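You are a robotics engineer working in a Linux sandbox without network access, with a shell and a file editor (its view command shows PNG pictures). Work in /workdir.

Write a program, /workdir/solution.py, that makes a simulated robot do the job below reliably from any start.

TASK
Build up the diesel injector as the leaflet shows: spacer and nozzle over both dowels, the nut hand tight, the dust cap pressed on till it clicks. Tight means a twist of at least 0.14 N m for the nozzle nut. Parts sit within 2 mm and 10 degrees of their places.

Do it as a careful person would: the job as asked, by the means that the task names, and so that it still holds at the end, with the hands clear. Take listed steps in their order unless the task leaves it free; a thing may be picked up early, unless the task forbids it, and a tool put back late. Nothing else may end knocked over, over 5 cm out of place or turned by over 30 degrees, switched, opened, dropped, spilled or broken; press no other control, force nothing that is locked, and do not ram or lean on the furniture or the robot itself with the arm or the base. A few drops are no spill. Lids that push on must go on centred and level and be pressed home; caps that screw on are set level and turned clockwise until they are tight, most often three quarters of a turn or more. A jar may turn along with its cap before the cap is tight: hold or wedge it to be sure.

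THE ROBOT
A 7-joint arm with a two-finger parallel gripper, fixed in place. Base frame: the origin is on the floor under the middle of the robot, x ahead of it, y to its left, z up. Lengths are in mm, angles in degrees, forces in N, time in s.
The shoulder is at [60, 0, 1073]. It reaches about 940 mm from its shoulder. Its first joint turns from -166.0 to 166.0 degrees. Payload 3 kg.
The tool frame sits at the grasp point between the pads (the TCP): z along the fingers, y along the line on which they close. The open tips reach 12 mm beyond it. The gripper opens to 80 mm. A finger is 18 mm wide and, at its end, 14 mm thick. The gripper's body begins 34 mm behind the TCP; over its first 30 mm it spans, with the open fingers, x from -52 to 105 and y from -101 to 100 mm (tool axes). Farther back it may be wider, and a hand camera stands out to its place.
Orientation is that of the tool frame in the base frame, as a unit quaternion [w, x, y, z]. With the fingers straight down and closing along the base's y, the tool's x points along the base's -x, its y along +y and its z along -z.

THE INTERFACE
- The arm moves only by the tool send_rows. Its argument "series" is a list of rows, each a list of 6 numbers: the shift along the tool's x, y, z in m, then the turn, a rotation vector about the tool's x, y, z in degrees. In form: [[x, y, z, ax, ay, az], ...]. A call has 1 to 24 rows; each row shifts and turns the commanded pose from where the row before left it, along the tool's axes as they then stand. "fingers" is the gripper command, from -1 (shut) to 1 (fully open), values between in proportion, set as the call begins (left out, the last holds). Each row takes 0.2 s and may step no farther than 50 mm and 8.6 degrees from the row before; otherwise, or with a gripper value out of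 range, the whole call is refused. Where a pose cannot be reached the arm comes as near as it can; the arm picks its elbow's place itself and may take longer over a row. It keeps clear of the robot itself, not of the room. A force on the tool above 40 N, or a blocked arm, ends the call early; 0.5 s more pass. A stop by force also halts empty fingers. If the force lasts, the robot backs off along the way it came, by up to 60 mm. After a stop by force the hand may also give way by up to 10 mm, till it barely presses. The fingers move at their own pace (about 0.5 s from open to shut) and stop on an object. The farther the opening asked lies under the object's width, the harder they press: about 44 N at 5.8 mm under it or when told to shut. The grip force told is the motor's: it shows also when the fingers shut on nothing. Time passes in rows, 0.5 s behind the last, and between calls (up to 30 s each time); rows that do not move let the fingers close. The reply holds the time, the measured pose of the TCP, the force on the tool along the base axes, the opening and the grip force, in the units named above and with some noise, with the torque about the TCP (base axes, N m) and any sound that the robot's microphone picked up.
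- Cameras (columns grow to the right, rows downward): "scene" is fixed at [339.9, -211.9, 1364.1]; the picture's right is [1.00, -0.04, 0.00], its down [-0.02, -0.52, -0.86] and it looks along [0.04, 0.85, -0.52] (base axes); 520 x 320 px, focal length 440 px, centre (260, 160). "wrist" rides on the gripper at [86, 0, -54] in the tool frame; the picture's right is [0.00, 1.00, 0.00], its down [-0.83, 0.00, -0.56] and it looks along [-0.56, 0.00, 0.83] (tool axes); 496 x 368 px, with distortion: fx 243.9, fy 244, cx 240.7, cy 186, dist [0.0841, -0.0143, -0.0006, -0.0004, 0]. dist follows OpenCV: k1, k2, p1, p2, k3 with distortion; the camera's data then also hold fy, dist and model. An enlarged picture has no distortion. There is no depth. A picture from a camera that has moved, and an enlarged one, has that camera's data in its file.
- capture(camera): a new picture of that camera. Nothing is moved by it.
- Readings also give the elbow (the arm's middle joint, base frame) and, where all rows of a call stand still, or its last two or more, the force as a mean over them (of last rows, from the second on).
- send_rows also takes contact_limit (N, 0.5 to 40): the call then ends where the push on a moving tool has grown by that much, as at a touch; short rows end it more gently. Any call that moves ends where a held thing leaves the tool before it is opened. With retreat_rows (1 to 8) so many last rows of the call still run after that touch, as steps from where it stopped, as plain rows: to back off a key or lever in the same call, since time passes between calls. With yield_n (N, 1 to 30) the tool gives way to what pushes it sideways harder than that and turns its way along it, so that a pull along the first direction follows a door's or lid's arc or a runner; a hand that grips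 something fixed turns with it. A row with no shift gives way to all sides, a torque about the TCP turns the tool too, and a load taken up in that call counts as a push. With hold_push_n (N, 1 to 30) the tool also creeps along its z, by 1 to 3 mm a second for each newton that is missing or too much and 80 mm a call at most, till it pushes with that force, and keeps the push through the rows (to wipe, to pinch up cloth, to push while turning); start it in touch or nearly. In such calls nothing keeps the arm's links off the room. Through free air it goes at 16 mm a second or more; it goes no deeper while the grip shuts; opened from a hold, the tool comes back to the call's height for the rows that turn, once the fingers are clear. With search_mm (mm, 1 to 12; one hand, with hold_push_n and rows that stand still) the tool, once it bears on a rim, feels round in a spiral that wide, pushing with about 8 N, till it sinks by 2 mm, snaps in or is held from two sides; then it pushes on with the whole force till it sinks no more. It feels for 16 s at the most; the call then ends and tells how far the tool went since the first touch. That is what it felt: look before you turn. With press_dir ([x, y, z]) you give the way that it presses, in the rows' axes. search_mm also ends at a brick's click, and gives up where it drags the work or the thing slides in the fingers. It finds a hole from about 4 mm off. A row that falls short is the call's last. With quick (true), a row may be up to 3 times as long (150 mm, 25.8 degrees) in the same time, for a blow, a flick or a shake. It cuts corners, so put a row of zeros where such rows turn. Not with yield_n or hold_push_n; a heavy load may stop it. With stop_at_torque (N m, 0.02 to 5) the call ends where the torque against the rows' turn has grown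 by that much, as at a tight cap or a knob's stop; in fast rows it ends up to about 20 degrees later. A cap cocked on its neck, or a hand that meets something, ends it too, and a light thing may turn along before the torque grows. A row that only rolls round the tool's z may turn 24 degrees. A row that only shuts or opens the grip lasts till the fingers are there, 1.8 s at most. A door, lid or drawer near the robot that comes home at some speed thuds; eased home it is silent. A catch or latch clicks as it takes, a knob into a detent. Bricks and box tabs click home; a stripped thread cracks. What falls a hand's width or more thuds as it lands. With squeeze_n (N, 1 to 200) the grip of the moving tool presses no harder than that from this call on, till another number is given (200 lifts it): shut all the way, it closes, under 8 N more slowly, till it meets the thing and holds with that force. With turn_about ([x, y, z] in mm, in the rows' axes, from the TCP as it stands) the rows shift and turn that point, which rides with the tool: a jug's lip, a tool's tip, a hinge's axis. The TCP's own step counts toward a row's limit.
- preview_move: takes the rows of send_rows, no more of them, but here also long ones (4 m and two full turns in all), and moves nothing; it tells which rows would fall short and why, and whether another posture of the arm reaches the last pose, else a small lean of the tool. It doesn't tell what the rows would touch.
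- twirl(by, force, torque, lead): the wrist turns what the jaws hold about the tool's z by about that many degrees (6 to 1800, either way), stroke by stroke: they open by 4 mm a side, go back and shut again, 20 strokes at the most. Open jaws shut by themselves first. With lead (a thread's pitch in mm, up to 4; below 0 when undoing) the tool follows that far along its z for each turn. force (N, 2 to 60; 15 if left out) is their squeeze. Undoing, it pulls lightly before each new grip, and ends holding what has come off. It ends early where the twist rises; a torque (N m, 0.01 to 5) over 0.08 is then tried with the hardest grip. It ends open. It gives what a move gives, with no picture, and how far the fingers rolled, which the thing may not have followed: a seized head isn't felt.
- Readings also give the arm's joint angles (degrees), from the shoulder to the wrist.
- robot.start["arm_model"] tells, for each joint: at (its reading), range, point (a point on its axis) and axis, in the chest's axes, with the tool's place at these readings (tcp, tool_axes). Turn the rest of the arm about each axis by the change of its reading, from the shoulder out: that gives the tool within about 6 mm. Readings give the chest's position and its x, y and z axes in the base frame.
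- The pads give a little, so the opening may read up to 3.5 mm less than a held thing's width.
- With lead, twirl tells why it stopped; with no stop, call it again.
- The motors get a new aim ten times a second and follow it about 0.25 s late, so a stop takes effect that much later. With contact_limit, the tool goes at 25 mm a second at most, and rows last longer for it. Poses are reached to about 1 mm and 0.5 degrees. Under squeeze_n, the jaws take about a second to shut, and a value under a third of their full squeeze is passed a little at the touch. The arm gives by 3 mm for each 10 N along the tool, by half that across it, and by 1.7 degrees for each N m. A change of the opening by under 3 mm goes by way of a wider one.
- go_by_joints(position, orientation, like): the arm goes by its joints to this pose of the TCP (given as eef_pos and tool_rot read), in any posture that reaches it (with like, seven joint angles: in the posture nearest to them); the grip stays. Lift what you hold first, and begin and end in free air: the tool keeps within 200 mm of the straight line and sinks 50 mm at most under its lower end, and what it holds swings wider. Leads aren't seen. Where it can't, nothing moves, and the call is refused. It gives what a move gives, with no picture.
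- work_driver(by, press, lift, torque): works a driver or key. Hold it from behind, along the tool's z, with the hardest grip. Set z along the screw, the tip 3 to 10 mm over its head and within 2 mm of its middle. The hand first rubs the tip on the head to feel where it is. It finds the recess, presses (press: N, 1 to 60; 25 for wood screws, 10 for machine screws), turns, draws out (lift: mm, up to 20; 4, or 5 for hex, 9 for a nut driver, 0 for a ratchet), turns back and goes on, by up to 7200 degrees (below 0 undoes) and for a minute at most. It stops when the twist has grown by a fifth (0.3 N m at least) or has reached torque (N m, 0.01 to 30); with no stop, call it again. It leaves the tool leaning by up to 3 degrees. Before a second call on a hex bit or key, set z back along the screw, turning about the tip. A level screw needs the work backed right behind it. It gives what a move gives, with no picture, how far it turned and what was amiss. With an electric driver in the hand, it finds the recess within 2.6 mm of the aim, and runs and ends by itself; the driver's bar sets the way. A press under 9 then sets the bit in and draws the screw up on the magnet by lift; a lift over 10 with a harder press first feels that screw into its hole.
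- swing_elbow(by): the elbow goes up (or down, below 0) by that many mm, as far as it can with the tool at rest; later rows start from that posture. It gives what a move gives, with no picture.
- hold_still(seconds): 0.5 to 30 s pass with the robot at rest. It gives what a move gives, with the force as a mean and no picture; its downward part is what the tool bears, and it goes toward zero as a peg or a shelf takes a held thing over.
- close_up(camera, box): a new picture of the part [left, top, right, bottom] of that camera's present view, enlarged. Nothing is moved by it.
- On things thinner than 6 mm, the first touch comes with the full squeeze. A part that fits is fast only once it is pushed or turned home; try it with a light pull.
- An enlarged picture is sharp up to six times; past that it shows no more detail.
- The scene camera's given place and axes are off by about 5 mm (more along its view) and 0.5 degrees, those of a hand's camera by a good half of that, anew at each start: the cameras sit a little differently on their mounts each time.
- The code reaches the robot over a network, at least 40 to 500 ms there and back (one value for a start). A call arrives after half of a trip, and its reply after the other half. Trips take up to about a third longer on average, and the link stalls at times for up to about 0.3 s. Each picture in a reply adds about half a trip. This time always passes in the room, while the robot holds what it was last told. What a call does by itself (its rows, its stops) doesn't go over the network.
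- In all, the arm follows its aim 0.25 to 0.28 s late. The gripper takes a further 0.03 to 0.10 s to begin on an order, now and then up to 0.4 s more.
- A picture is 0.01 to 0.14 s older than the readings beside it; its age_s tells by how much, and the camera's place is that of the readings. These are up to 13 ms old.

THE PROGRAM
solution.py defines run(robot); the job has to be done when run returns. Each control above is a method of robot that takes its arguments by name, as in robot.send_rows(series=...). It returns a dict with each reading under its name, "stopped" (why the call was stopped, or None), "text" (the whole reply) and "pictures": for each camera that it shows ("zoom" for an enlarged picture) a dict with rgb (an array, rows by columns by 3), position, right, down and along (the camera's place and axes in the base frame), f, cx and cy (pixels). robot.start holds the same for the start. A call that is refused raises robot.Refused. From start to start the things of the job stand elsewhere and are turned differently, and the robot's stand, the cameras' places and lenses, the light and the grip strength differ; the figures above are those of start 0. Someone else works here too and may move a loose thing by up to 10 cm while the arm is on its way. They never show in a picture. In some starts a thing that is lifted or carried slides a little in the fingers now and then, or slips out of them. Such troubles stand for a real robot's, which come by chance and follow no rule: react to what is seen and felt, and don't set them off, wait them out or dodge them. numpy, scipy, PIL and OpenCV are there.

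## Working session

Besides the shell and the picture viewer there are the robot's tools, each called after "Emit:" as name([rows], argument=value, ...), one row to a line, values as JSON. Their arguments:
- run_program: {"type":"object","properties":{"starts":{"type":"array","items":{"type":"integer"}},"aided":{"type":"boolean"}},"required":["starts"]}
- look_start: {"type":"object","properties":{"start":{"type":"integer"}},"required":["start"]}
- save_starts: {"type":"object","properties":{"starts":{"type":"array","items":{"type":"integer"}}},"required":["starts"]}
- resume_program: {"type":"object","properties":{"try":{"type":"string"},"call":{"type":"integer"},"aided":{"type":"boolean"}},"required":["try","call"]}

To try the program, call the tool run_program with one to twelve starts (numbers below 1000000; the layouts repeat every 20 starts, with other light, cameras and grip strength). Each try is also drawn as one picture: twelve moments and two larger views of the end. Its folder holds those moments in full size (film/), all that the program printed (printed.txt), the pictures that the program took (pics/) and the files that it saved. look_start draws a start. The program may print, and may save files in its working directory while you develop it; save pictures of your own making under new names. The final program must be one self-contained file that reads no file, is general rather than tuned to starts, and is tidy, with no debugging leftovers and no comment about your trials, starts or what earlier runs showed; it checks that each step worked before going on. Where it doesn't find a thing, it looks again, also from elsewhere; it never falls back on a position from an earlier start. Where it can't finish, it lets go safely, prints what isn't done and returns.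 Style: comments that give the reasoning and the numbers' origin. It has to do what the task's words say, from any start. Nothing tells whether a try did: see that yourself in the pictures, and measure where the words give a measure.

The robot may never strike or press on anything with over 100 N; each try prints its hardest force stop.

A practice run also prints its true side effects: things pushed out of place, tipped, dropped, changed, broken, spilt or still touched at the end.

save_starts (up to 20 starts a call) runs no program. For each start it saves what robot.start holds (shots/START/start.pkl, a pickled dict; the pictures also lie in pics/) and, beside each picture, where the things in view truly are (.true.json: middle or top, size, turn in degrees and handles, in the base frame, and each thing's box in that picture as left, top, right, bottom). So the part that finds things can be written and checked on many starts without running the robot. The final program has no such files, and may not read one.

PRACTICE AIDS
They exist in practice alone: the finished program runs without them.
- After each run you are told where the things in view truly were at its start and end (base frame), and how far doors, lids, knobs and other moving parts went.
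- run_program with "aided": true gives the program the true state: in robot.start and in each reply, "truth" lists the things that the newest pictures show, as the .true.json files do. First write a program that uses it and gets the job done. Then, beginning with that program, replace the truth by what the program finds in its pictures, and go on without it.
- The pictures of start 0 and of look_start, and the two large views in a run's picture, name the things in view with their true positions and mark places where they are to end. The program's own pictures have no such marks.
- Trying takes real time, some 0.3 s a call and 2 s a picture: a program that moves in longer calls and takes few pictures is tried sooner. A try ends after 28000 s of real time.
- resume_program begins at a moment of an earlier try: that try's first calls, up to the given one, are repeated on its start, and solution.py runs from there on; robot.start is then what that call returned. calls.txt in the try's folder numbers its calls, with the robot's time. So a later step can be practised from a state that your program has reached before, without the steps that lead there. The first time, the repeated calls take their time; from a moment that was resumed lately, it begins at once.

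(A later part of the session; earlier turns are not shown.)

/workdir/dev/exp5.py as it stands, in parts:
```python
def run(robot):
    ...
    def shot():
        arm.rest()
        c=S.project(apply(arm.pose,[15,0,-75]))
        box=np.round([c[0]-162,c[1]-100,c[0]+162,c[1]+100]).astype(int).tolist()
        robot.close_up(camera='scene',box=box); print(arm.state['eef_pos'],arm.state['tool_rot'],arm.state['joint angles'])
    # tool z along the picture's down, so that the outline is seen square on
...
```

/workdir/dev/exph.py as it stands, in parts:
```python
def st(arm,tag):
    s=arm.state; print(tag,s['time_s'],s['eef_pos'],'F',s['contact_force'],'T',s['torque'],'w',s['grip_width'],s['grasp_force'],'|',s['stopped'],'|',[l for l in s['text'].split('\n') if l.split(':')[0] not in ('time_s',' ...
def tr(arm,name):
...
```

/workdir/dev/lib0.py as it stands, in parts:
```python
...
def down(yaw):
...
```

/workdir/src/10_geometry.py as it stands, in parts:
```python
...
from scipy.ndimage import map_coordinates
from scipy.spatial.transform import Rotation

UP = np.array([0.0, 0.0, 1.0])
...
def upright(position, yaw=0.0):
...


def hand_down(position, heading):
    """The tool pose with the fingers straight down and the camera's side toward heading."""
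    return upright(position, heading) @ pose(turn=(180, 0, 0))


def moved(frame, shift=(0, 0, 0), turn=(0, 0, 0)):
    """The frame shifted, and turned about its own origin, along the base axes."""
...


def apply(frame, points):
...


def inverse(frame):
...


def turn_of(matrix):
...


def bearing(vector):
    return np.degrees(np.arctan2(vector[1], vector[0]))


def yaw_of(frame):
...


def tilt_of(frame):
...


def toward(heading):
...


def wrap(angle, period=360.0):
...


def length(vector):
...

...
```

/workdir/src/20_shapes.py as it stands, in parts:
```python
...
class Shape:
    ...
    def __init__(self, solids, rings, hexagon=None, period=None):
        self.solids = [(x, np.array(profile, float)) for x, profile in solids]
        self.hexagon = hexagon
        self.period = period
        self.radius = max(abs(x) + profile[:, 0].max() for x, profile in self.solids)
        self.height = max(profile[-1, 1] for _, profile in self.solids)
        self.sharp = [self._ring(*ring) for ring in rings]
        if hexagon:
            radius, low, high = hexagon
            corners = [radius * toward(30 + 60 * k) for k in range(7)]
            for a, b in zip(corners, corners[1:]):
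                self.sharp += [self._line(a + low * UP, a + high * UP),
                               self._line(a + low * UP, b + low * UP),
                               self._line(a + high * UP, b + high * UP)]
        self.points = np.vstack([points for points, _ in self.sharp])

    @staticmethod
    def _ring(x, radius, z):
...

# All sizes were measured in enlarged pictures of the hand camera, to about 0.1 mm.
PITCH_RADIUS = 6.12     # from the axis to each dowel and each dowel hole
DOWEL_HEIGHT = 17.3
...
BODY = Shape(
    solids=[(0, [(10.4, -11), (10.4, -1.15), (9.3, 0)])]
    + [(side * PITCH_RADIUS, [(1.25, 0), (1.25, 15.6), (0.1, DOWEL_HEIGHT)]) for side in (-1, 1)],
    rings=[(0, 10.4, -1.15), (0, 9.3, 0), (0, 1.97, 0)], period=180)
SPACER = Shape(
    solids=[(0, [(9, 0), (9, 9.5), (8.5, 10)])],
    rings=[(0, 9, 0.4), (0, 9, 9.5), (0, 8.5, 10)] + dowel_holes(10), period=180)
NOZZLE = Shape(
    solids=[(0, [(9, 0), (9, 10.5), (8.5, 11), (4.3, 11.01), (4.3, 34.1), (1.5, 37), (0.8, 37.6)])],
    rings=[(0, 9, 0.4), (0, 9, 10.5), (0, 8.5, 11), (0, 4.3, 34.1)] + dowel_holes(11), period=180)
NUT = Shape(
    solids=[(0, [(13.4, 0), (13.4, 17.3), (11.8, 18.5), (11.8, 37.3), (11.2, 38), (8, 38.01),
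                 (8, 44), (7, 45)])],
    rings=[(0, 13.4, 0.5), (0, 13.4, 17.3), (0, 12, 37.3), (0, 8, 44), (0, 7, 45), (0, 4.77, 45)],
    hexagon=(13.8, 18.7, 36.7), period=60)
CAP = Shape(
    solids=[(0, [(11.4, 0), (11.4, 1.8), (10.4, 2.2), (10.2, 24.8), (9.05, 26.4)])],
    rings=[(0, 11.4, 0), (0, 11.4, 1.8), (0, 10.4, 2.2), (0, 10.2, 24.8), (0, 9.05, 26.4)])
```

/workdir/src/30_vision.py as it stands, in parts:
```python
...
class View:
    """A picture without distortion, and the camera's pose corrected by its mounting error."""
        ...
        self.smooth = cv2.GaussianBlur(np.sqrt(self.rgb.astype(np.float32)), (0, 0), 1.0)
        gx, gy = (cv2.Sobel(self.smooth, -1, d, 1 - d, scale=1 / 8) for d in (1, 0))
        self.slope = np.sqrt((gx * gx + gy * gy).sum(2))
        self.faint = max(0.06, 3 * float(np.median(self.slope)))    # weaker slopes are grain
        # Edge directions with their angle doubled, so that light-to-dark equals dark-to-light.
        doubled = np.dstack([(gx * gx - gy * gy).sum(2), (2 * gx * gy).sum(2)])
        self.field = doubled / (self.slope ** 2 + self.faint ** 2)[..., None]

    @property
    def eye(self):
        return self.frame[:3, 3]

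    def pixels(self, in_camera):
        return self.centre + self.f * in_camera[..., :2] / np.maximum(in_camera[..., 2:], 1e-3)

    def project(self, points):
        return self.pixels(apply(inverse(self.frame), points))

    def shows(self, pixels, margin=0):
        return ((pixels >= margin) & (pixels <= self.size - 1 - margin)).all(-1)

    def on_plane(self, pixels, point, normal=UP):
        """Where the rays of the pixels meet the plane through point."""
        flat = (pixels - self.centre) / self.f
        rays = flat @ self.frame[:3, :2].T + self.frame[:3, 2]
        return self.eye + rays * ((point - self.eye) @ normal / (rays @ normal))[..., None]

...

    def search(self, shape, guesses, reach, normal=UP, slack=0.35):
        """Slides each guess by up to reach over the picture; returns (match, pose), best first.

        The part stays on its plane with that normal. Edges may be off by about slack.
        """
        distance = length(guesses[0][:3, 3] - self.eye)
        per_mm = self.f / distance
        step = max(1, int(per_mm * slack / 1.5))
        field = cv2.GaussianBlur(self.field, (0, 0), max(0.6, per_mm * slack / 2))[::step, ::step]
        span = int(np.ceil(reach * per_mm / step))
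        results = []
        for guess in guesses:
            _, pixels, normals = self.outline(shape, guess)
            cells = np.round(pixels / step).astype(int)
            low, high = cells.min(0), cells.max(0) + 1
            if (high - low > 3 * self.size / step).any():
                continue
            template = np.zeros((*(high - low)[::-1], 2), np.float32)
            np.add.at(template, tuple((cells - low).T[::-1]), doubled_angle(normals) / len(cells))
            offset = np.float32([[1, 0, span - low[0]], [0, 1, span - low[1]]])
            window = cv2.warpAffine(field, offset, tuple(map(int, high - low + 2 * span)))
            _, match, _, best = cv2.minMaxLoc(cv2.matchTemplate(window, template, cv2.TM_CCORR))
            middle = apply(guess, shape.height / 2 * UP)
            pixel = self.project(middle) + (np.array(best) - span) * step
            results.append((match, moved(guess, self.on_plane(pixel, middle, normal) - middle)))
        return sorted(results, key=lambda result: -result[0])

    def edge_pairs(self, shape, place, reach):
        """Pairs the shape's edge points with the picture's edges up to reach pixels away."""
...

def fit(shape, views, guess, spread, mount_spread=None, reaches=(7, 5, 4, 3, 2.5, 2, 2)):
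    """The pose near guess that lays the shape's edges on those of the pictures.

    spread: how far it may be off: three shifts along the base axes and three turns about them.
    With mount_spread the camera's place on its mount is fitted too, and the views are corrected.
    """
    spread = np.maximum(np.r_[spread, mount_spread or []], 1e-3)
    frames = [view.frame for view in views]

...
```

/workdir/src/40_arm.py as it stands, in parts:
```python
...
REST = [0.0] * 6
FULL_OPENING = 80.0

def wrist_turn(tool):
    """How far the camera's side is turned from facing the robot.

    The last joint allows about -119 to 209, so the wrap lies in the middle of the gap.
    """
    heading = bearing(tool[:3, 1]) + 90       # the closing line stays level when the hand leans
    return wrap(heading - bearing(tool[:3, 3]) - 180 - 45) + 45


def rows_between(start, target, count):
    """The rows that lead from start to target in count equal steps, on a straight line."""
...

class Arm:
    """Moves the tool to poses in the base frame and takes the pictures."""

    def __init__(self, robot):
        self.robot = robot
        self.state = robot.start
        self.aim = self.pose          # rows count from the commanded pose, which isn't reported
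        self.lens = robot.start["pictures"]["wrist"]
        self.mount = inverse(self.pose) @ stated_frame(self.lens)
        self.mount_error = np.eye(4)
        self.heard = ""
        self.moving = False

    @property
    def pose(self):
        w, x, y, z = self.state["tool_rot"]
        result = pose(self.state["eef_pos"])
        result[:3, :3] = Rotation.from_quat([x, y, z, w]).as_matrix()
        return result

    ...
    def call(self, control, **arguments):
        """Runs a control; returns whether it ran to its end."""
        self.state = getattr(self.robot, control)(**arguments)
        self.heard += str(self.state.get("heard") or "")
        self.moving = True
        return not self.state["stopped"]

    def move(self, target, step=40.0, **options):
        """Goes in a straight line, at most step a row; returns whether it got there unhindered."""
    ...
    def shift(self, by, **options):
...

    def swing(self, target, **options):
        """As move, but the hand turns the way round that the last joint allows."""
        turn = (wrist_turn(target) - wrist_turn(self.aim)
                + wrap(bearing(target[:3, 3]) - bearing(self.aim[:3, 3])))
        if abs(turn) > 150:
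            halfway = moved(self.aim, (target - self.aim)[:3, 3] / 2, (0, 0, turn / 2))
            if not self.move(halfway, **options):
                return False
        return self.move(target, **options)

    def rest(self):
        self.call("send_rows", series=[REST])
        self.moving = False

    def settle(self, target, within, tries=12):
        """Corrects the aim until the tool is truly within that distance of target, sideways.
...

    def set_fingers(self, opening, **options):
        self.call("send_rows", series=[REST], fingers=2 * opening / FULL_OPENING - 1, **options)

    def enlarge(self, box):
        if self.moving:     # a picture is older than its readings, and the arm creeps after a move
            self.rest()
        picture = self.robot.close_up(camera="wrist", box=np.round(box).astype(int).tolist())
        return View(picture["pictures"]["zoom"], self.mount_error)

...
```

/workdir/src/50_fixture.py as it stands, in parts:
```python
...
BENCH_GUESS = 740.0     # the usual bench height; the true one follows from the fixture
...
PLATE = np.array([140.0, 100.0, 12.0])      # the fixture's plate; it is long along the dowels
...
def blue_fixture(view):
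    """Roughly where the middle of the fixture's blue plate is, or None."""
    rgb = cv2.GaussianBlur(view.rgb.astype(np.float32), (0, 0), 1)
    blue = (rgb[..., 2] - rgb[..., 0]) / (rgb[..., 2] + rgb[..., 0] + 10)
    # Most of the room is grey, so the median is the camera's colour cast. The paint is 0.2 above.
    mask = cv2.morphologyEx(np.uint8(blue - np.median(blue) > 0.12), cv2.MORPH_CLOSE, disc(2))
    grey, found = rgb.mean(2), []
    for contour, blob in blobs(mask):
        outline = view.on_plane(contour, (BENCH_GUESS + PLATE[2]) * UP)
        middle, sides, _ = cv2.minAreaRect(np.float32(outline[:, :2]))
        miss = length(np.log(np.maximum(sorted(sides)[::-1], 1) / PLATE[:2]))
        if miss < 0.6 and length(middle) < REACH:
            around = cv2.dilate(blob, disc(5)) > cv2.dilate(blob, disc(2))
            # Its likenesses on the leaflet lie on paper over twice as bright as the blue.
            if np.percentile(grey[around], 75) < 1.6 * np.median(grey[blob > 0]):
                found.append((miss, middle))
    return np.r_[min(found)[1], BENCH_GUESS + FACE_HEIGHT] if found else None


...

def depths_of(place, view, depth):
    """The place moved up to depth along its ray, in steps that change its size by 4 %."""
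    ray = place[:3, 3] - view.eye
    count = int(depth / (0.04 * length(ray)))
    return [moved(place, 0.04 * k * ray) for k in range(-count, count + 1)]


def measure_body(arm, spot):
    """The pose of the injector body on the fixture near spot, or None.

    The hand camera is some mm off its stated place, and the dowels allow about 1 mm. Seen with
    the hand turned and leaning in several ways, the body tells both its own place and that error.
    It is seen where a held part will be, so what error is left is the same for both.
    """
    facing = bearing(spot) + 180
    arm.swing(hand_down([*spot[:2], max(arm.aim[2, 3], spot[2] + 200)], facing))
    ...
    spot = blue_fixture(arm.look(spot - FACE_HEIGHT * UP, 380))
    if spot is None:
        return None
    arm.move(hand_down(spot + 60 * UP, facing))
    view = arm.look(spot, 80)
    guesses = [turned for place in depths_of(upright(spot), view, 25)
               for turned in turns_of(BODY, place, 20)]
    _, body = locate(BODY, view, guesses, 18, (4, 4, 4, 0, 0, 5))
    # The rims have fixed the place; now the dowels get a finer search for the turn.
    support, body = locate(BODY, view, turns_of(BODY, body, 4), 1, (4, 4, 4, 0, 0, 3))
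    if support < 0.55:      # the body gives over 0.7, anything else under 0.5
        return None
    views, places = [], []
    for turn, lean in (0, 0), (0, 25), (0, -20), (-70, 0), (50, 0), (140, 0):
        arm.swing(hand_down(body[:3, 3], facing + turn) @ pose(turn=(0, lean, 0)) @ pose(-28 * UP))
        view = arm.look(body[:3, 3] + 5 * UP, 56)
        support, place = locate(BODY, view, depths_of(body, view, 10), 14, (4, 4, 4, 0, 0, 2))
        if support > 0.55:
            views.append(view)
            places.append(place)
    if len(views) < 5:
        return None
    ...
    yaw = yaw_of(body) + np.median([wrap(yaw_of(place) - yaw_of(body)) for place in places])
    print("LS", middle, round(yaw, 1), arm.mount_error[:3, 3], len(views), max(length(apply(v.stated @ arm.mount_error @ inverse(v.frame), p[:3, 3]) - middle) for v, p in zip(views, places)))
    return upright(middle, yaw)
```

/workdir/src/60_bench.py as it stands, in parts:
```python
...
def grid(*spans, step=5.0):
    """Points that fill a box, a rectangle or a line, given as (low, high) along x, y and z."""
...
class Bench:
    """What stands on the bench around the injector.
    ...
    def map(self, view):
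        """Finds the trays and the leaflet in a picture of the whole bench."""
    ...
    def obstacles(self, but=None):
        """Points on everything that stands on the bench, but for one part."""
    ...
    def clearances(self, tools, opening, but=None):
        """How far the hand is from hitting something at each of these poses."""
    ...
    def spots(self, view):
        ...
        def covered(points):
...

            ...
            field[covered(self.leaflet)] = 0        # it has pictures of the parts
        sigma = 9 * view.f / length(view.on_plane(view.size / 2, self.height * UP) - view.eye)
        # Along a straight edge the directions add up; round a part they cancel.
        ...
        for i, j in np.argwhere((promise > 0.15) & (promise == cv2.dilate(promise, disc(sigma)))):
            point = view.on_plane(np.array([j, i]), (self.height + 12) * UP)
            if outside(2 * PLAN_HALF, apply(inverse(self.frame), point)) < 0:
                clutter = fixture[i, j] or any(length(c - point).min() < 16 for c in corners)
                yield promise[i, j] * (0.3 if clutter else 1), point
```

View /workdir/dev/m.png

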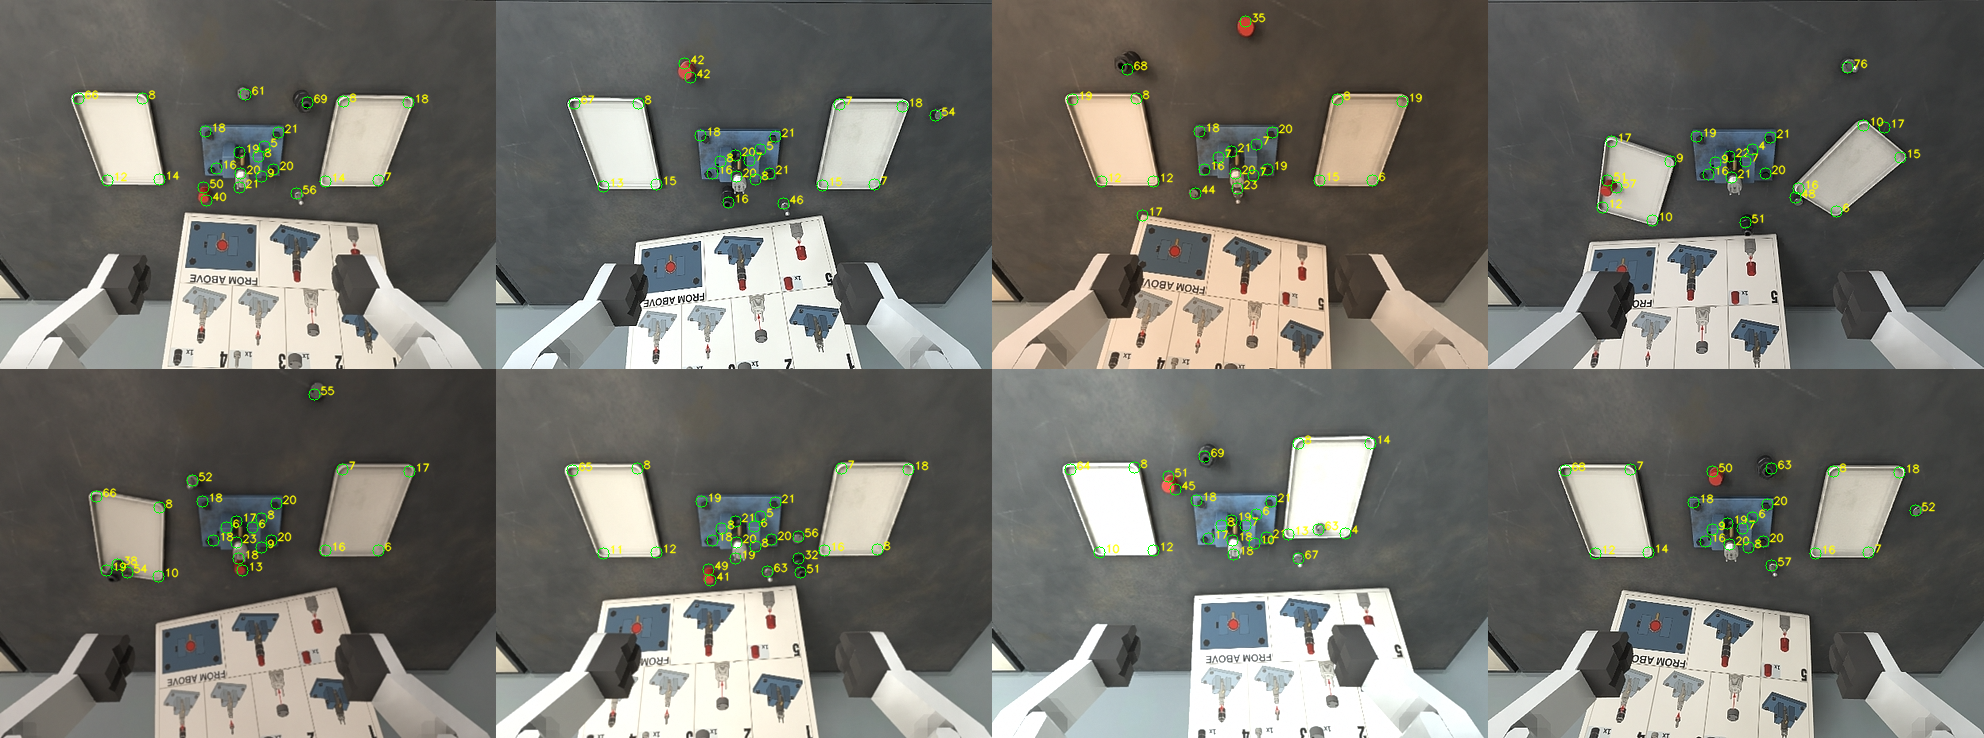

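```bash
cd /workdir && python3 - <<'EOF'
s=open('/workdir/src/30_vision.py').read()
a=s.index('def fit(')
s=s[:a]+'''def fit(shape, views, guess, spread, axes=np.eye(3)):
    """The pose near guess that lays the shape's edges on those of the pictures.

    spread: how far it may be off: three shifts along the axes and three turns about them.
    """
    spread = np.maximum(spread, 1e-3)

    def unpack(x):
        return moved(guess, axes @ x[:3], axes @ x[3:])

    def misses(x, pairs):
        place = unpack(x)
        return np.concatenate([((view.project(apply(place, points)) - found) * normals).sum(1)
                               for view, (points, found, normals, _) in zip(views, pairs)])

    x = np.zeros(6)
    for reach in 7, 5, 4, 3, 2.5, 2, 2:
        pairs = [view.edge_pairs(shape, unpack(x), reach) for view in views]
        clarity = np.concatenate([pair[3] for pair in pairs])
        start = misses(x, pairs)
        slopes = np.stack([(misses(x + nudge, pairs) - start) / 1e-3
                           for nudge in 1e-3 * np.eye(6)], 1)
        change = np.zeros(6)
        for _ in range(6):
            # Neighbouring points err together, so each counts as if it were 2 pixels off.
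            weight = clarity / (1 + ((start + slopes @ change) / (reach / 3)) ** 2) / 2 ** 2
            change = -np.linalg.solve(slopes.T * weight @ slopes + np.diag(spread ** -2),
                                      slopes.T * weight @ start + x / spread ** 2)
        x += change
    return unpack(x)


def turns_of(shape, place, step):
    """The place with the part turned about its axis in every way that looks different."""
    return [place @ pose(turn=(0, 0, yaw)) for yaw in np.arange(0, shape.period or step, step)]


def depths_of(place, view, depth):
    """The place moved up to depth along its ray, in steps that change its size by 4 %."""
    ray = place[:3, 3] - view.eye
    count = int(depth / (0.04 * length(ray)))
    return [moved(place, 0.04 * k * ray) for k in range(-count, count + 1)]


def locate(shape, view, guesses, reach, spread, axes=np.eye(3), slack=0.35, tries=3):
    """The best fit that grows out of the guesses, as (support, pose)."""
    places = [fit(shape, [view], place, spread, axes)
              for _, place in view.search(shape, guesses, reach, slack)[:tries]]
    return max(((view.support(shape, place), place) for place in places),
               key=lambda result: result[0], default=(0.0, guesses[0]))


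def locate_turn(shape, view, place, spread, axes=np.eye(3)):
    """Once the rims have fixed the place, dowels, holes or flats get a search of their own."""
    return locate(shape, view, turns_of(shape, place, 5), 1, spread, axes, tries=2)
'''
s=s.replace('''    def search(self, shape, guesses, reach, normal=UP, slack=0.35):
        """Slides each guess by up to reach over the picture; returns (match, pose), best first.

        The part stays on its plane with that normal. Edges may be off by about slack.
''','''    def search(self, shape, guesses, reach, slack):
        """Slides each guess by up to reach over the picture; returns (match, pose), best first.

        The part keeps its height. Edges may be off by about slack.
''').replace("self.on_plane(pixel, middle, normal) - middle","self.on_plane(pixel, middle[2]) - middle")
s=s.replace('''    def on_plane(self, pixels, point, normal=UP):
        """Where the rays of the pixels meet the plane through point."""''','''    def on_plane(self, pixels, height):
        """Where the rays of the pixels come down to this height."""''').replace("((point - self.eye) @ normal / (rays @ normal))[..., None]","(height - self.eye[2]) / rays[..., 2:]")
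open('/workdir/src/30_vision.py','w').write(s)

s=open('/workdir/src/50_fixture.py').read()
a=s.index('def depths_of'); b=s.index('def measure_body')
s=s[:a]+s[b:]
s=s.replace("(BENCH_GUESS + PLATE[2]) * UP","BENCH_GUESS + PLATE[2]")
s=s.replace('''    # The rims have fixed the place; now the dowels get a finer search for the turn.
    support, body = locate(BODY, view, turns_of(BODY, body, 4), 1, (4, 4, 4, 0, 0, 3))
''','''    support, body = locate_turn(BODY, view, body, (4, 4, 4, 0, 0, 3))
''').replace('    print("LS"','    log("LS"')
s+='''

def find_body(arm):
    """The pose of the injector body. The hand camera helps out if the scene camera misses it."""
    def views():
        yield View(arm.robot.start["pictures"]["scene"])
        yield View(arm.robot.capture(camera="scene")["pictures"]["scene"])
        ahead = bearing(arm.aim[:3, 3])
        for heading in ahead, (ahead + 45) / 2, 45, 0, -45:
            arm.swing(hand_down(500 * toward(heading) + (BENCH_GUESS + 380) * UP, heading + 180))
            yield arm.enlarge(0, 0, 1, 1)

    for view in views():
        spot = blue_fixture(view)
        body = None if spot is None else measure_body(arm, spot)
        if body is not None:
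            return body
        arm.shift(max(0, BENCH_GUESS + 380 - arm.aim[2, 3]) * UP)
    raise Stuck("the injector body was not found")
'''
open('/workdir/src/50_fixture.py','w').write(s)

s=open('/workdir/src/60_bench.py').read()
s=s.replace("view.on_plane(view.size / 2, self.height * UP)","view.on_plane(view.size / 2, self.height)").replace("(self.height + 12) * UP)","self.height + 12)").replace(".min() < 16",".min() < 22")
open('/workdir/src/60_bench.py','w').write(s)

s=open('/workdir/src/20_shapes.py').read()
s=s.replace('''        self.points = np.vstack([points for points, _ in self.sharp])
''','''        self.points = np.vstack([self._ring(x, radius, z)[0][::4]
                                 for x, profile in self.solids for radius, z in profile])
''')
s+='''
# grip: the TCP's height over the foot. The fingertips reach 12 further, so they just clear what
#     spacer and nozzle stand on, and the nut is held on its flats, above its wider skirt.
# entry, seat: the foot's height over the body's face where the part meets the injector (the
#     dowels' or the nozzle's tip), and where it comes to rest
# slope: by how much its top end droops when it lies on its side
# handle: where along its axis it is taken then
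Part = namedtuple("Part", "name shape grip entry seat slope handle")
SPACER_PART, NOZZLE_PART, NUT_PART, CAP_PART = PARTS = (
    Part("spacer", SPACER, 13.5, DOWEL_HEIGHT, 0.0, 0, 5),
    Part("nozzle", NOZZLE, 13.5, DOWEL_HEIGHT, 10.0, 11, 28),
    Part("nut", NUT, 35.0, 47.6, -5.9, 3, 30),
    Part("dust cap", CAP, 21.0, 47.6, 27.5, 3, 18))
'''
open('/workdir/src/20_shapes.py','w').write(s)

s=open('/workdir/src/10_geometry.py').read()
s="from collections import namedtuple\n\n"+s
s=s.replace('''def hand_down(position, heading):
    """The tool pose with the fingers straight down and the camera's side toward heading."""
    return upright(position, heading) @ pose(turn=(180, 0, 0))
''','''def hand_down(position, heading, lean=0.0):
    """The tool pose with the fingers down and the camera's side toward heading.

    It leans about the line on which the fingers close; above 0 the camera's side rises.
    """
    return upright(position, heading) @ pose(turn=(180, 0, 0)) @ pose(turn=(0, lean, 0))
''').replace('''def bearing(vector):''','''def angle_between(a, b):
    return length(turn_of(inverse(a) @ b))


def bearing(vector):''')
open('/workdir/src/10_geometry.py','w').write(s)
s=open('/workdir/src/50_fixture.py').read()
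s=s.replace("hand_down(body[:3, 3], facing + turn) @ pose(turn=(0, lean, 0)) @","hand_down(body[:3, 3], facing + turn, lean) @")
open('/workdir/src/50_fixture.py','w').write(s)

s=open('/workdir/src/40_arm.py').read()
s=s.replace('''def wrist_turn(tool):''','''class Stuck(Exception):
    """The job cannot go on."""


def wrist_turn(tool):''')
s=s.replace('''class Arm:
''','''def way_round(start, target):
    """The poses that lead to target with the hand turning as the last joint allows."""
    turn = (wrist_turn(target) - wrist_turn(start)
            + wrap(bearing(target[:3, 3]) - bearing(start[:3, 3])))
    if abs(turn) < 120:
        return [target]
    return [hand_down((start + target)[:3, 3] / 2, bearing(start[:3, 1]) + 90 + turn / 2), target]


class Arm:
''')
a=s.index('    def swing('); b=s.index('    def rest(')
s=s[:a]+'''    def swing(self, target):
        return all(map(self.move, way_round(self.aim, target)))

    def reaches(self, way):
        rows = [rows_between(a, b, 1)[0] for a, b in zip([self.aim] + way, way)]
        try:
            return "fall short" not in self.robot.preview_move(series=rows)["text"]
        except self.robot.Refused:
            return False

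    def strain(self, tool):
        """A penalty for poses near the end of the arm's reach or of the last joint's range."""
        # The wrist lies 207 behind the TCP; the arm is stretched with it 790 from the shoulder.
        stretch = length(apply(tool, -207 * UP) - self.shoulder)
        turn = abs(wrist_turn(tool) - 45)
        return max(0, stretch - 750) / 2 + turn / 100 + max(0, turn - 135)

'''+s[b:]
s=s.replace('''        self.mount_error = np.eye(4)
''','''        self.mount_error = np.eye(4)
        self.shoulder = np.add(robot.start["chest position"], robot.start["arm_model"]["point"][0])
''')
a=s.index('    def enlarge(')
s=s[:a]+'''    def enlarge(self, *box):
        """A picture of this part of the hand camera's view, in shares of its width and height."""
        if self.moving:     # a picture is older than its readings, and the arm creeps after a move
            self.rest()
        box = np.round(np.multiply(box, self.lens["rgb"].shape[1::-1] * 2)).astype(int).tolist()
        picture = self.robot.close_up(camera="wrist", box=box)["pictures"]["zoom"]
        return View(picture, self.mount_error)

    def look(self, point, width):
        """An enlarged picture of the hand camera that is about width across at point."""
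        x, y, z = apply(inverse(self.pose @ self.mount @ self.mount_error), point)
        f, radial = self.lens["f"], 1 + self.lens["dist"][0] * (x * x + y * y) / z ** 2
        size = np.array(self.lens["rgb"].shape[1::-1])
        middle = (np.array([self.lens["cx"], self.lens["cy"]]) + f * radial * np.array([x, y]) / z)
        half = np.clip(f * width / z / size[0], 1 / 6, 1) / 2
        middle = np.clip(middle / size, half, 1 - half)
        return self.enlarge(*(middle - half), *(middle + half))
'''
s=s.replace('''    @property
    def force(self):''','''    @property
    def holding(self):
        return self.shut and self.opening > 3      # the thinnest part is the nozzle's 8.6 stem

    @property
    def force(self):''')
s=s.replace('''    def set_fingers(self, opening, **options):
        self.call("send_rows", series=[REST], fingers=2 * opening / FULL_OPENING - 1, **options)
''','''    def set_fingers(self, opening):
        self.call("send_rows", series=[REST], fingers=2 * opening / FULL_OPENING - 1)
        self.shut = opening == 0
''').replace('''        self.moving = False

    @property
    def pose''','''        self.moving = False
        self.shut = False

    @property
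    def pose''')
s=s.replace('''        self.moving = True
''','''        self.moving = True
        if self.state["stopped"] or self.state.get("heard"): log("  >", control, self.state["time_s"], self.state["stopped"], self.state.get("heard"), self.state["contact_force"], self.opening)
''')
open('/workdir/src/40_arm.py','w').write(s)
EOF
cat > src/70_job.py <<'EOF'


# ---------------------------------------------------------------- the job

STANDING = (3, 3, 1.5, 0, 0, 5)     # how far a fit may shift and turn a part that stands
LYING = (3, 3, 2, 6, 6, 6)
IN_HAND = (3, 1, 3, 1, 4, 4)        # in the tool's axes: the pads fix its y and its turn about x
SEEN = 0.5
TOUCH = 6.0                         # N; well above the noise, and harmless to everything here
# From these places in the bench's frame, and headings, the hand camera looks the bench over.
VIEWPOINTS = (-140, 0, 180), (-110, 190, 160), (-110, -190, 200), (-30, 280, 190), (-30, -280, 170)
VIEWPOINT_HEIGHT = 360.0
NUT_PITCH = 1.5
NUT_TORQUE = 0.25                   # N m; 0.14 is asked for, and the reading is good to about 0.03
NUT_HOME = -11.9                    # the foot of the tight nut, from the body's face
CAP_HOME = 26.2


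def lowered(shape, place, floor):
    """The place moved up or down till the part touches the floor."""
    return moved(place, (floor - apply(place, shape.points)[:, 2].min()) * UP)


def middle_of(part, place):
    return apply(place, part.shape.height / 2 * UP)


def opening_for(part):
    return 2 * part.shape.radius + 12


def postures(part):
    """The ways in which a part can rest, in groups, each with the freedom that its fit gets."""
    yield turns_of(part.shape, np.eye(4), 20), STANDING
    if part in (NUT_PART, CAP_PART):    # the nozzle can't stand on its tip; the spacer has no up
        yield turns_of(part.shape, pose(turn=(180, 0, 0)), 20), STANDING
    on_side = pose(turn=(0, 90 + part.slope, 0))
    yield [upright(0, heading) @ on_side for heading in range(0, 360, 8)], LYING


def grips(part, place, floor):
    """The tool poses that take a part as it rests, each with a penalty for what makes it worse."""
    tilt, yaw = tilt_of(place), yaw_of(place)
    if 30 < tilt < 150:
        # To stand it up the hand must turn by 90 degrees: the wrist starts over the top end.
        point, top = apply(place, part.handle * UP), bearing(place[:3, 2])
        ways = [(top + 180 * (lean > 0), lean, (50 - abs(lean)) / 5)
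                for lean in (-30, -20, -10, -1, 1, 10, 20, 30, 40, 47)]
    else:
        point = place[:3, 3] + part.grip * UP if tilt < 90 else middle_of(part, place)
        turns = range(30, 360, 60) if part is NUT_PART else range(0, 360, 10)
        # With the holes across the view, the nozzle's stem hides neither.
        ways = [(yaw + turn, lean, abs(lean) / 3 + 2 * (part is NOZZLE_PART) * toward(turn)[0] ** 2)
                if tilt < 90 else (yaw + turn, lean, (50 - abs(lean)) / 5)
                for turn in turns for lean in ((0, -12, 12, 24) if tilt < 90 else (0, 25, 45))]
    return [(tips_over(hand_down(point, heading, lean), floor), penalty)
            for heading, lean, penalty in ways]


def tips_over(tool, floor):
    """The tool pose, raised if need be to keep the fingertips 1.5 above the floor."""
    lowest = apply(tool, [(-9, 0, 12), (9, 0, 12)])[:, 2].min()
    return moved(tool, max(0, floor + 1.5 - lowest) * UP)


class Job:
    def __init__(self, arm, body):
        self.arm = arm
        self.body = body
        self.bench = Bench(body)

    # ------------------------------------------------------------ getting about

    def route(self, target):
        """Up, across and down. At the least height a held nut passes over the nozzle's tip."""
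        start = self.arm.aim
        for height in self.bench.height + np.array([205, 260, 320]):
            up, over = (moved(end, max(0, height - end[2, 3]) * UP) for end in (start, target))
            way = [up] + way_round(up, over)
            samples = [moved(a, share * (b - a)[:3, 3]) @ pose(turn=share * turn_of(inverse(a) @ b))
                       for a, b in zip(way, way[1:]) for share in np.linspace(0, 1, 12)]
            if self.bench.clearances(samples, FULL_OPENING).min() > 15:
                break
        return way + [target]

    def travel(self, target):
        """Goes to target over everything; returns whether it got there with what it held."""
        arm, had = self.arm, self.arm.holding
        for point in self.route(target):
            if length((point - arm.aim)[:3, 3]) > 0.5 or angle_between(point, arm.aim) > 0.3:
                if not arm.move(point) or arm.holding != had:
                    return False
        return True

    def choose(self, options, opening, but=None):
        """The best tool pose in reach among (pose, penalty), or None. Room comes first."""
        tools, penalties = zip(*options)
        room = self.bench.clearances(tools, opening, but)
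        merit = (5 * np.minimum(room, 4) + np.minimum(room, 14) - penalties
                 - [self.arm.strain(tool) for tool in tools])
        for k in np.argsort(-merit)[:12]:
            if room[k] > -4 and self.arm.reaches(self.route(tools[k])):
                log("choose", round(room[k], 1), round(merit[k], 1), "wrist", round(wrist_turn(tools[k])), "lean", round(180 - tilt_of(tools[k])))
                return tools[k]
        log("choose: none", room.max(), merit.max())
        return None

    # ------------------------------------------------------------ finding loose parts

    def identify(self, view, point, parts, reach):
        """Which of the parts rests near point, and how: (support, part, place)."""
        results, floor = [], self.bench.floor(point)
        for part in parts:
            for turned, spread in postures(part):
                guesses = [lowered(part.shape, place, floor) for place in turned]
                middles = [middle_of(part, guess) for guess in guesses]
                guesses = [moved(guess, view.on_plane(view.project(point), middle[2]) - middle)
                           for guess, middle in zip(guesses, middles)]
                support, place = locate(part.shape, view, guesses, reach, spread, slack=0.8, tries=2)
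                results.append((support, part, place, spread))
        finals = []
        for _, part, place, spread in sorted(results, key=lambda result: -result[0])[:3]:
            # Its own floor may be another than that of the point at which the search began.
            ray, middle = view.project(middle_of(part, place)), middle_of(part, place)
            height = middle_of(part, lowered(part.shape, place, self.bench.floor(middle)))[2]
            support, place = locate_turn(part.shape, view, moved(place, view.on_plane(ray, height) - middle), spread)
            finals.append((support, part, place))
        log("  id", point.round(), [(round(s, 2), p.name, round(tilt_of(q))) for s, p, q in finals])
        return max(finals, key=lambda result: result[0])

    def look_over(self, viewpoint, parts):
        """Looks the bench over from one place; returns {part: (support, place)} of those seen."""
        arm, bench = self.arm, self.bench
        x, y, heading = viewpoint
        if not self.travel(bench.frame @ hand_down((x, y, VIEWPOINT_HEIGHT), heading)):
            return {}
        if y == 0:
            arm.set_fingers(FULL_OPENING)       # out of the way of the leaflet's front edge
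            bench.map(arm.enlarge(0, 0, 1, 1))
        # Four tiles, enlarged twice, cover the part of the view that is free of the fingers.
        spots = [spot for left in (0, 0.48) for top in (0, 0.16)
                 for spot in bench.spots(arm.enlarge(left, top, left + 0.52, top + 0.52))]
        found, done = {}, []
        for _, point in sorted(spots, key=lambda spot: -spot[0])[:60]:
            missing = [part for part in parts if found.get(part, [0])[0] < 0.7]
            if missing and all(length(point - other) > 20 for other in done):
                view = arm.look(point, 90)
                support, part, place = self.identify(view, point, missing, 22)
                middle = middle_of(part, place)
                taken = any(length(middle - middle_of(other, there)) < 16 and better > support
                            for other, (better, there) in found.items())
                done.append(point)
                if support > max(SEEN, found.get(part, [0])[0]) and not taken:
                    found[part] = support, place
                    done.append(view.on_plane(view.project(middle), point[2]))
        return found

    def survey(self, parts, first):
        """Finds the loose parts anew, from more places until the first of them is among them."""
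        found = {}
        for k in range(len(VIEWPOINTS)):
            viewpoint = VIEWPOINTS[(first + k) % len(VIEWPOINTS)]
            missing = [part for part in parts if found.get(part, [0])[0] < 0.6]
            for part, sight in self.look_over(viewpoint, missing).items():
                found[part] = max(sight, found.get(part, sight), key=lambda entry: entry[0])
            if found.get(parts[0], [0])[0] >= 0.6:
                break
        self.bench.loose = {part: place for part, (_, place) in found.items()}
        log("survey", self.arm.state["time_s"], [(p.name, round(s, 2), middle_of(p, q).round().tolist(), round(tilt_of(q))) for p, (s, q) in found.items()])

    # ------------------------------------------------------------ taking and putting down

    def pick(self, part):
        """Grips a loose part; returns its pose in the tool's frame, or None if that failed."""
        arm, shape, place = self.arm, part.shape, self.bench.loose[part]
        floor, opening = self.bench.floor(middle_of(part, place)), opening_for(part)
        planned = self.choose(grips(part, place, floor), opening, but=part)
        if planned is None:
            return None

        def grip():
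            floor = apply(place, shape.points)[:, 2].min()
            return min((tool for tool, _ in grips(part, place, floor)),
                       key=lambda tool: angle_between(tool, planned))

        arm.set_fingers(opening)
        if not self.travel(moved(planned, 55 * UP)):
            return None
        # Someone may have moved it meanwhile; then the room around it has to be checked anew.
        before = middle_of(part, place)
        above = arm.look(before, 60 + shape.height)
        support, _, place = self.identify(above, before, [part], 12)
        log("above", round(support, 2), middle_of(part, place) - before)
        if (support < SEEN or length(middle_of(part, place) - before) > 10
                or angle_between(grip(), planned) > 31):
            return None
        if not arm.move(moved(grip(), 12 * UP), contact_limit=TOUCH):
            return None
        # A second look from lower down fixes its height, and shows that it is still there.
        near = arm.look(middle_of(part, place), 30 + shape.height)
        spread = LYING if 30 < tilt_of(place) < 150 else STANDING
        support, seen = locate(shape, near, [place], 6, spread)
        if support < SEEN or length((seen - place)[:3, 3]) > 3:
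            log("near lost", support, (seen - place)[:3, 3])
            return None
        place = fit(shape, [above, near], seen, spread)
        log("near", round(support, 2), place[:3, 3], round(yaw_of(place), 1), "floor", round(floor, 1))
        target = grip()
        arm.move(target, step=4, contact_limit=TOUCH)
        if arm.pose[2, 3] > target[2, 3] + 2.5:
            return None
        arm.set_fingers(0)
        log("grip", arm.opening, (inverse(arm.pose) @ place)[:3, 3])
        return inverse(arm.pose) @ place if arm.holding else None

    def look_at_held(self, part, held):
        """The pose of the held part in the tool's frame, measured anew; None if it isn't seen."""
        arm = self.arm
        view = arm.look(middle_of(part, arm.pose @ held), 26 + 1.2 * part.shape.height)
        axes, expected = arm.pose[:3, :3], arm.pose @ held
        support, place = locate(part.shape, view, [expected], 1.5, IN_HAND, axes)
        first = support
        if support < 0.7:      # it may have slid or tipped between the pads
            guesses = [guess for tip in range(-24, 25, 6)
                       for guess in depths_of(arm.pose @ pose(turn=(0, tip, 0)) @ held, view, 10)]
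            _, other = locate(part.shape, view, guesses, 10, IN_HAND, axes, slack=0.6, tries=4)
            support, place = max((support, place), locate_turn(part.shape, view, other, IN_HAND, axes),
                                 key=lambda result: result[0])
        log("held", round(first, 2), round(support, 2), (inverse(arm.pose) @ place)[:3, 3], turn_of(inverse(arm.pose) @ place @ inverse(held)))
        return inverse(arm.pose) @ place if support > SEEN else None

    def put_down(self, part, held):
        """Sets the held part down where there is room: upright if the hand can, else lying."""
        arm, bench = self.arm, self.bench
        spots = apply(bench.frame, grid((-140, 60), (-330, 330), (0, 0), step=20))
        spots = spots[[bench.floor(spot) == bench.height for spot in spots]]
        room = KDTree(bench.obstacles(part)[:, :2]).query(spots[:, :2])[0]
        spot = spots[np.argmax(np.minimum(room, 80) - length(spots - arm.aim[:3, 3]) / 20
                               - np.abs(length(spots[:, :2]) - 560) / 20)]
        options = []
        for heading in range(0, 360, 30):
            for lean in range(-40, 51, 5):
                place = hand_down(spot, heading, lean) @ held
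                place = moved(place, spot - middle_of(part, place))
                tool = tips_over(lowered(part.shape, place, bench.height) @ inverse(held), bench.height)
                # Each part falls back on its foot from a tilt of up to 30 degrees.
                tilt = tilt_of(place)
                if tilt < 20 or abs(tilt - 90) < 15:
                    penalty = tilt / 3 if tilt < 20 else 20 + abs(tilt - 90) / 3
                    options.append((tool, penalty + abs(lean) / 20))
        tool = self.choose(options or [(hand_down(spot + 40 * UP, yaw_of(arm.aim)), 0)], opening_for(part), but=part)
        if tool is not None and self.travel(moved(tool, 25 * UP)):
            log("put down", tool[:3, 3], tilt_of(tool @ held))
            arm.move(moved(tool, -1 * UP), step=4, contact_limit=3)
            self.let_go(part)

    def let_go(self, part):
        self.arm.set_fingers(max(opening_for(part), self.arm.opening))
        self.arm.shift(55 * UP)

    # ------------------------------------------------------------ at the injector

    def on_injector(self, part, low, high):
        """The pose of the part if it is on the injector's axis with its foot at such a height."""
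        view = self.arm.look(self.body[:3, 3] + ((low + high + part.shape.height) / 2) * UP,
                             35 + 1.2 * part.shape.height + high - low)
        guesses = [guess for height in np.arange(low, high + 1, 2)
                   for guess in turns_of(part.shape, moved(self.body, height * UP), 10)]
        _, place = locate(part.shape, view, guesses, 1.5, (0.5, 0.5, 2, 1, 1, 5))
        support, place = locate_turn(part.shape, view, place, (0.5, 0.5, 2, 1, 1, 5))
        log("on injector", part.name, round(support, 2), (place - self.body)[:3, 3], round(tilt_of(place), 1), round(wrap(yaw_of(place) - yaw_of(self.body), part.shape.period or 1), 1))
        return place if support > 0.45 and length((place - self.body)[:2, 3]) < 2 else None

    def seats(self, part):
        """The poses in which the part can go on: two over the dowels, any for nut and cap."""
        step = 180 if part.shape.period == 180 else 2
        return [moved(self.body, part.seat * UP, (0, 0, turn)) for turn in range(0, 360, step)]

    def slide_on(self, part, held):
        """Carries the held part over and lowers it onto its seat; returns whether it is there.

        It is still held afterwards, unless it was lost on the way.
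        """
        arm, rise = self.arm, (part.entry - part.seat) * UP
        hovers = [moved(seat @ inverse(held), rise + 12 * UP) for seat in self.seats(part)]
        hover = min(hovers, key=lambda tool: arm.strain(tool) + angle_between(tool, arm.aim) / 200)
        if not self.travel(hover):
            return False
        for attempt in range(5):
            # It may have slid on the way, and the arm's readings are best compared in one posture.
            for _ in range(3):
                seen = self.look_at_held(part, held) if arm.holding else None
                if seen is None:
                    return False
                change, held = length((seen - held)[:3, 3]) + angle_between(seen, held) / 4, seen
                target = min((seat @ inverse(held) for seat in self.seats(part)),
                             key=lambda tool: angle_between(tool, arm.aim))
                if change < 2:
                    break
                arm.move(moved(target, rise + 12 * UP))
            arm.settle(moved(target, rise + 3 * UP), 0.3)
            log("settled", (arm.pose - arm.aim)[:3, 3])
            if not arm.holding:
                return False
            arm.move(moved(target, -4 * UP), step=2, contact_limit=TOUCH)
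            log("down", (arm.pose - target)[:3, 3], arm.force)
            seen = self.look_at_held(part, held) if arm.holding else None
            height = (arm.pose @ (held if seen is None else seen) - self.body)[2, 3] - part.seat
            log("height", round(height, 2))
            if arm.holding and height < (2.5 if part is NUT_PART else 1.2):
                return True
            arm.move(moved(target, rise + 12 * UP))
        return False

    def tighten(self):
        """Screws the nut down; returns whether it is both tight and all the way down."""
        arm = self.arm
        for _ in range(3):
            nut = self.on_injector(NUT_PART, NUT_HOME, NUT_PART.seat + 2)
            if nut is None:
                return False
            point = np.r_[self.body[:2, 3], nut[2, 3] + NUT_PART.grip]
            flats = [hand_down(point, yaw_of(nut) + turn) for turn in range(30, 360, 60)]
            grip = min(flats, key=lambda tool: abs(wrist_turn(tool) - 45))
            arm.swing(moved(grip, (arm.aim - grip)[2, 3] * UP))
            arm.move(moved(grip, 5 * UP), contact_limit=TOUCH)
            arm.settle(grip, 0.4)
            # The thread is four turns long.
            for _ in range(3):
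                arm.call("twirl", by=1080, force=20, torque=NUT_TORQUE, lead=NUT_PITCH)
                arm.aim = arm.pose
                log("twirl", {k: v for k, v in arm.state.items() if k not in ("pictures", "text", "joint angles", "elbow", "chest position", "chest axes", "tool_rot", "truth")})
                tight = "torque asked for" in arm.state["text"]
                if tight or arm.state["stopped"]:
                    break
            self.let_go(NUT_PART)
            nut = self.on_injector(NUT_PART, NUT_HOME, NUT_PART.seat + 2)
            if tight and nut is not None and (nut - self.body)[2, 3] < NUT_HOME + 1.5:
                return True
        return False

    def press_cap(self):
        """Pushes the held cap down till it clicks, with 30 N at the most."""
        arm, start = self.arm, self.arm.aim
        for _ in range(12):
            if "snap" in arm.heard or "click" in arm.heard or arm.force[2] > 30:
                break
            arm.shift(-1.5 * UP)
            log("press", (arm.pose - start)[:3, 3], arm.force)
        clicked = "snap" in arm.heard or "click" in arm.heard
        arm.move(moved(start, 1 * UP))
        return clicked

    def fasten(self, part):
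        """Finishes a part that is held on its seat, and lets go; returns whether it is home."""
        clicked = part is CAP_PART and self.press_cap()
        self.let_go(part)
        if part is NUT_PART:
            return self.tighten()
        home = CAP_HOME if part is CAP_PART else part.seat
        place = self.on_injector(part, home, home + 6)
        seated = place is not None and (place - self.body)[2, 3] < home + 1.5
        return seated and (clicked or part is not CAP_PART)

    def mount(self, part):
        """Finds a part and puts it on the injector, starting afresh when something goes wrong."""
        arm, misses = self.arm, 0
        for _ in range(10):
            self.survey(PARTS[PARTS.index(part):], first=misses // 2)
            if part not in self.bench.loose:
                raise Stuck(f"the {part.name} was not found")
            held = self.pick(part)
            if held is None:
                misses += 1
            elif tilt_of(arm.pose @ held) > 30:
                self.put_down(part, held)
            else:
                arm.heard = ""
                if self.slide_on(part, held):
                    if self.fasten(part):
                        return
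                    raise Stuck(f"the {part.name} is on the injector but not home")
                if arm.holding:
                    self.put_down(part, held)
            if not arm.holding:
                arm.set_fingers(opening_for(part))
        raise Stuck(f"the {part.name} could not be put on")


def run(robot):
    arm, todo = Arm(robot), list(PARTS)
    try:
        job = Job(arm, find_body(arm))
        while todo:
            job.mount(todo[0])
            log("DONE", todo[0].name, arm.state["time_s"])
            todo.pop(0)
        arm.shift(80 * UP)
    except (Stuck, robot.Refused) as reason:
        print(f"Stopped: {reason}. Not done: {', '.join(part.name for part in todo)}.")
EOF
sed -i 's/^from scipy.spatial.transform import Rotation/from scipy.spatial import KDTree\nfrom scipy.spatial.transform import Rotation/' src/10_geometry.py
cat > dev/log.py <<'EOF'


np.set_printoptions(suppress=True, precision=2, linewidth=250, legacy="1.25")
_LOG = open("log.txt", "w")
def log(*a):
    print(*a, file=_LOG, flush=True)
EOF
cat > build.sh <<'EOF'
#!/bin/bash
# dev build: with log lines (written to log.txt); "final": log lines stripped
cd /workdir
if [ "$1" = final ]; then cat src/[1-8]*.py | grep -vE '^\s*(if .*: )?log\(' > solution.py
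else cat src/[1-8]*.py dev/log.py $@ > solution.py; fi
python3 -m py_compile solution.py && wc -l solution.py
EOF
chmod +x build.sh; ./build.sh; echo 'def log(*a): print(*a)' >> dev/util.py
```

```text
1192 solution.py
```

Emit:
run_program(starts=[0,1,2,3])

```text
start 0: the program ran to its end; ended at 873 s after 498 calls; force stops 0; side effects: none; picture: runs/017_start0/film.png
truly, at the start (base frame, mm): spacer disc middle [447.0, 406.0, 745.0], turned 110.0 degrees; injector nozzle middle [506.0, 624.0, 759.0], turned -77.0 degrees; nozzle nut middle [387.0, 477.0, 762.0], turned -130.0 degrees; red dust cap middle [637.0, 489.0, 753.0], turned 179.0 degrees
truly, at the end (base frame, mm): spacer disc middle [519.0, 477.0, 851.0], turned 135.0 degrees; injector nozzle middle [520.0, 477.0, 875.0], turned -46.0 degrees; nozzle nut middle [358.0, 412.0, 753.0], turned 75.0 degrees; red dust cap middle [637.0, 489.0, 753.0], turned 179.0 degrees; white nozzle tray middle [361.0, 615.0, 746.0], turned -45.0 degrees; white nut tray middle [658.0, 318.0, 746.0], turned -45.0 degrees; leaflet middle [644.0, 717.0, 873.0], turned -49.0 degrees
Stopped: the nut could not be put on. Not done: nut, dust cap.

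start 1: the program ran to its end; ended at 621 s after 351 calls; force stops 0; side effects: none; picture: runs/017_start1/film.png
truly, at the start (base frame, mm): spacer disc middle [578.0, 398.0, 745.0], turned -161.0 degrees; injector nozzle middle [768.0, 165.0, 759.0], turned 18.0 degrees; nozzle nut middle [738.0, 49.0, 762.0], turned -61.0 degrees; red dust cap middle [514.0, -6.0, 753.0], turned 107.0 degrees
truly, at the end (base frame, mm): nozzle nut middle [655.0, 70.0, 856.0], turned -157.0 degrees; red dust cap middle [655.0, 70.0, 885.0], turned 119.0 degrees; leaflet middle [934.0, 59.0, 873.0], turned -79.0 degrees; white nozzle tray middle [640.0, 280.0, 746.0], turned -90.0 degrees; white nut tray middle [640.0, -140.0, 746.0], turned -90.0 degrees

start 2: the program ran to its end; ended at 533 s after 313 calls; force stops 1, the hardest at 40 N; side effects: none; picture: runs/017_start2/film.png
truly, at the start (base frame, mm): spacer disc middle [361.0, 622.0, 745.0], turned -92.0 degrees; injector nozzle middle [300.0, 686.0, 759.0], turned 147.0 degrees; nozzle nut middle [244.0, 406.0, 762.0], turned 4.0 degrees; red dust cap middle [95.0, 493.0, 753.0], turned -5.0 degrees; white nut tray middle [375.0, 460.0, 746.0], turned -45.0 degrees
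truly, at the end (base frame, mm): nozzle nut middle [237.0, 619.0, 856.0], turned 83.0 degrees; red dust cap middle [237.0, 619.0, 885.0], turned -11.0 degrees; leaflet middle [455.0, 811.0, 873.0], turned -58.0 degrees; white nut tray middle [375.0, 460.0, 746.0], turned -45.0 degrees; white nozzle tray middle [78.0, 757.0, 746.0], turned -45.0 degrees

start 3: the program ran to its end; ended at 1410 s after 905 calls; force stops 0; side effects: none; picture: runs/017_start3/film.png
truly, at the start (base frame, mm): spacer disc middle [324.0, 602.0, 745.0], turned -42.0 degrees; injector nozzle middle [123.0, 455.0, 759.0], turned -85.0 degrees; nozzle nut middle [432.0, 568.0, 762.0], turned -106.0 degrees; red dust cap middle [553.0, 318.0, 757.0], turned 158.0 degrees; white nut tray middle [521.0, 350.0, 746.0], turned -67.0 degrees; white nozzle tray middle [220.0, 614.0, 746.0], turned -79.0 degrees; leaflet middle [636.0, 576.0, 873.0], turned -42.0 degrees
truly, at the end (base frame, mm): spacer disc middle [324.0, 602.0, 745.0], turned -42.0 degrees; injector nozzle middle [343.0, 442.0, 865.0], turned -45.0 degrees; nozzle nut middle [432.0, 568.0, 762.0], turned -106.0 degrees; red dust cap middle [553.0, 318.0, 757.0], turned 158.0 degrees; white nozzle tray middle [220.0, 614.0, 746.0], turned -79.0 degrees
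Stopped: the nozzle was not found. Not done: nozzle, nut, dust cap.
```

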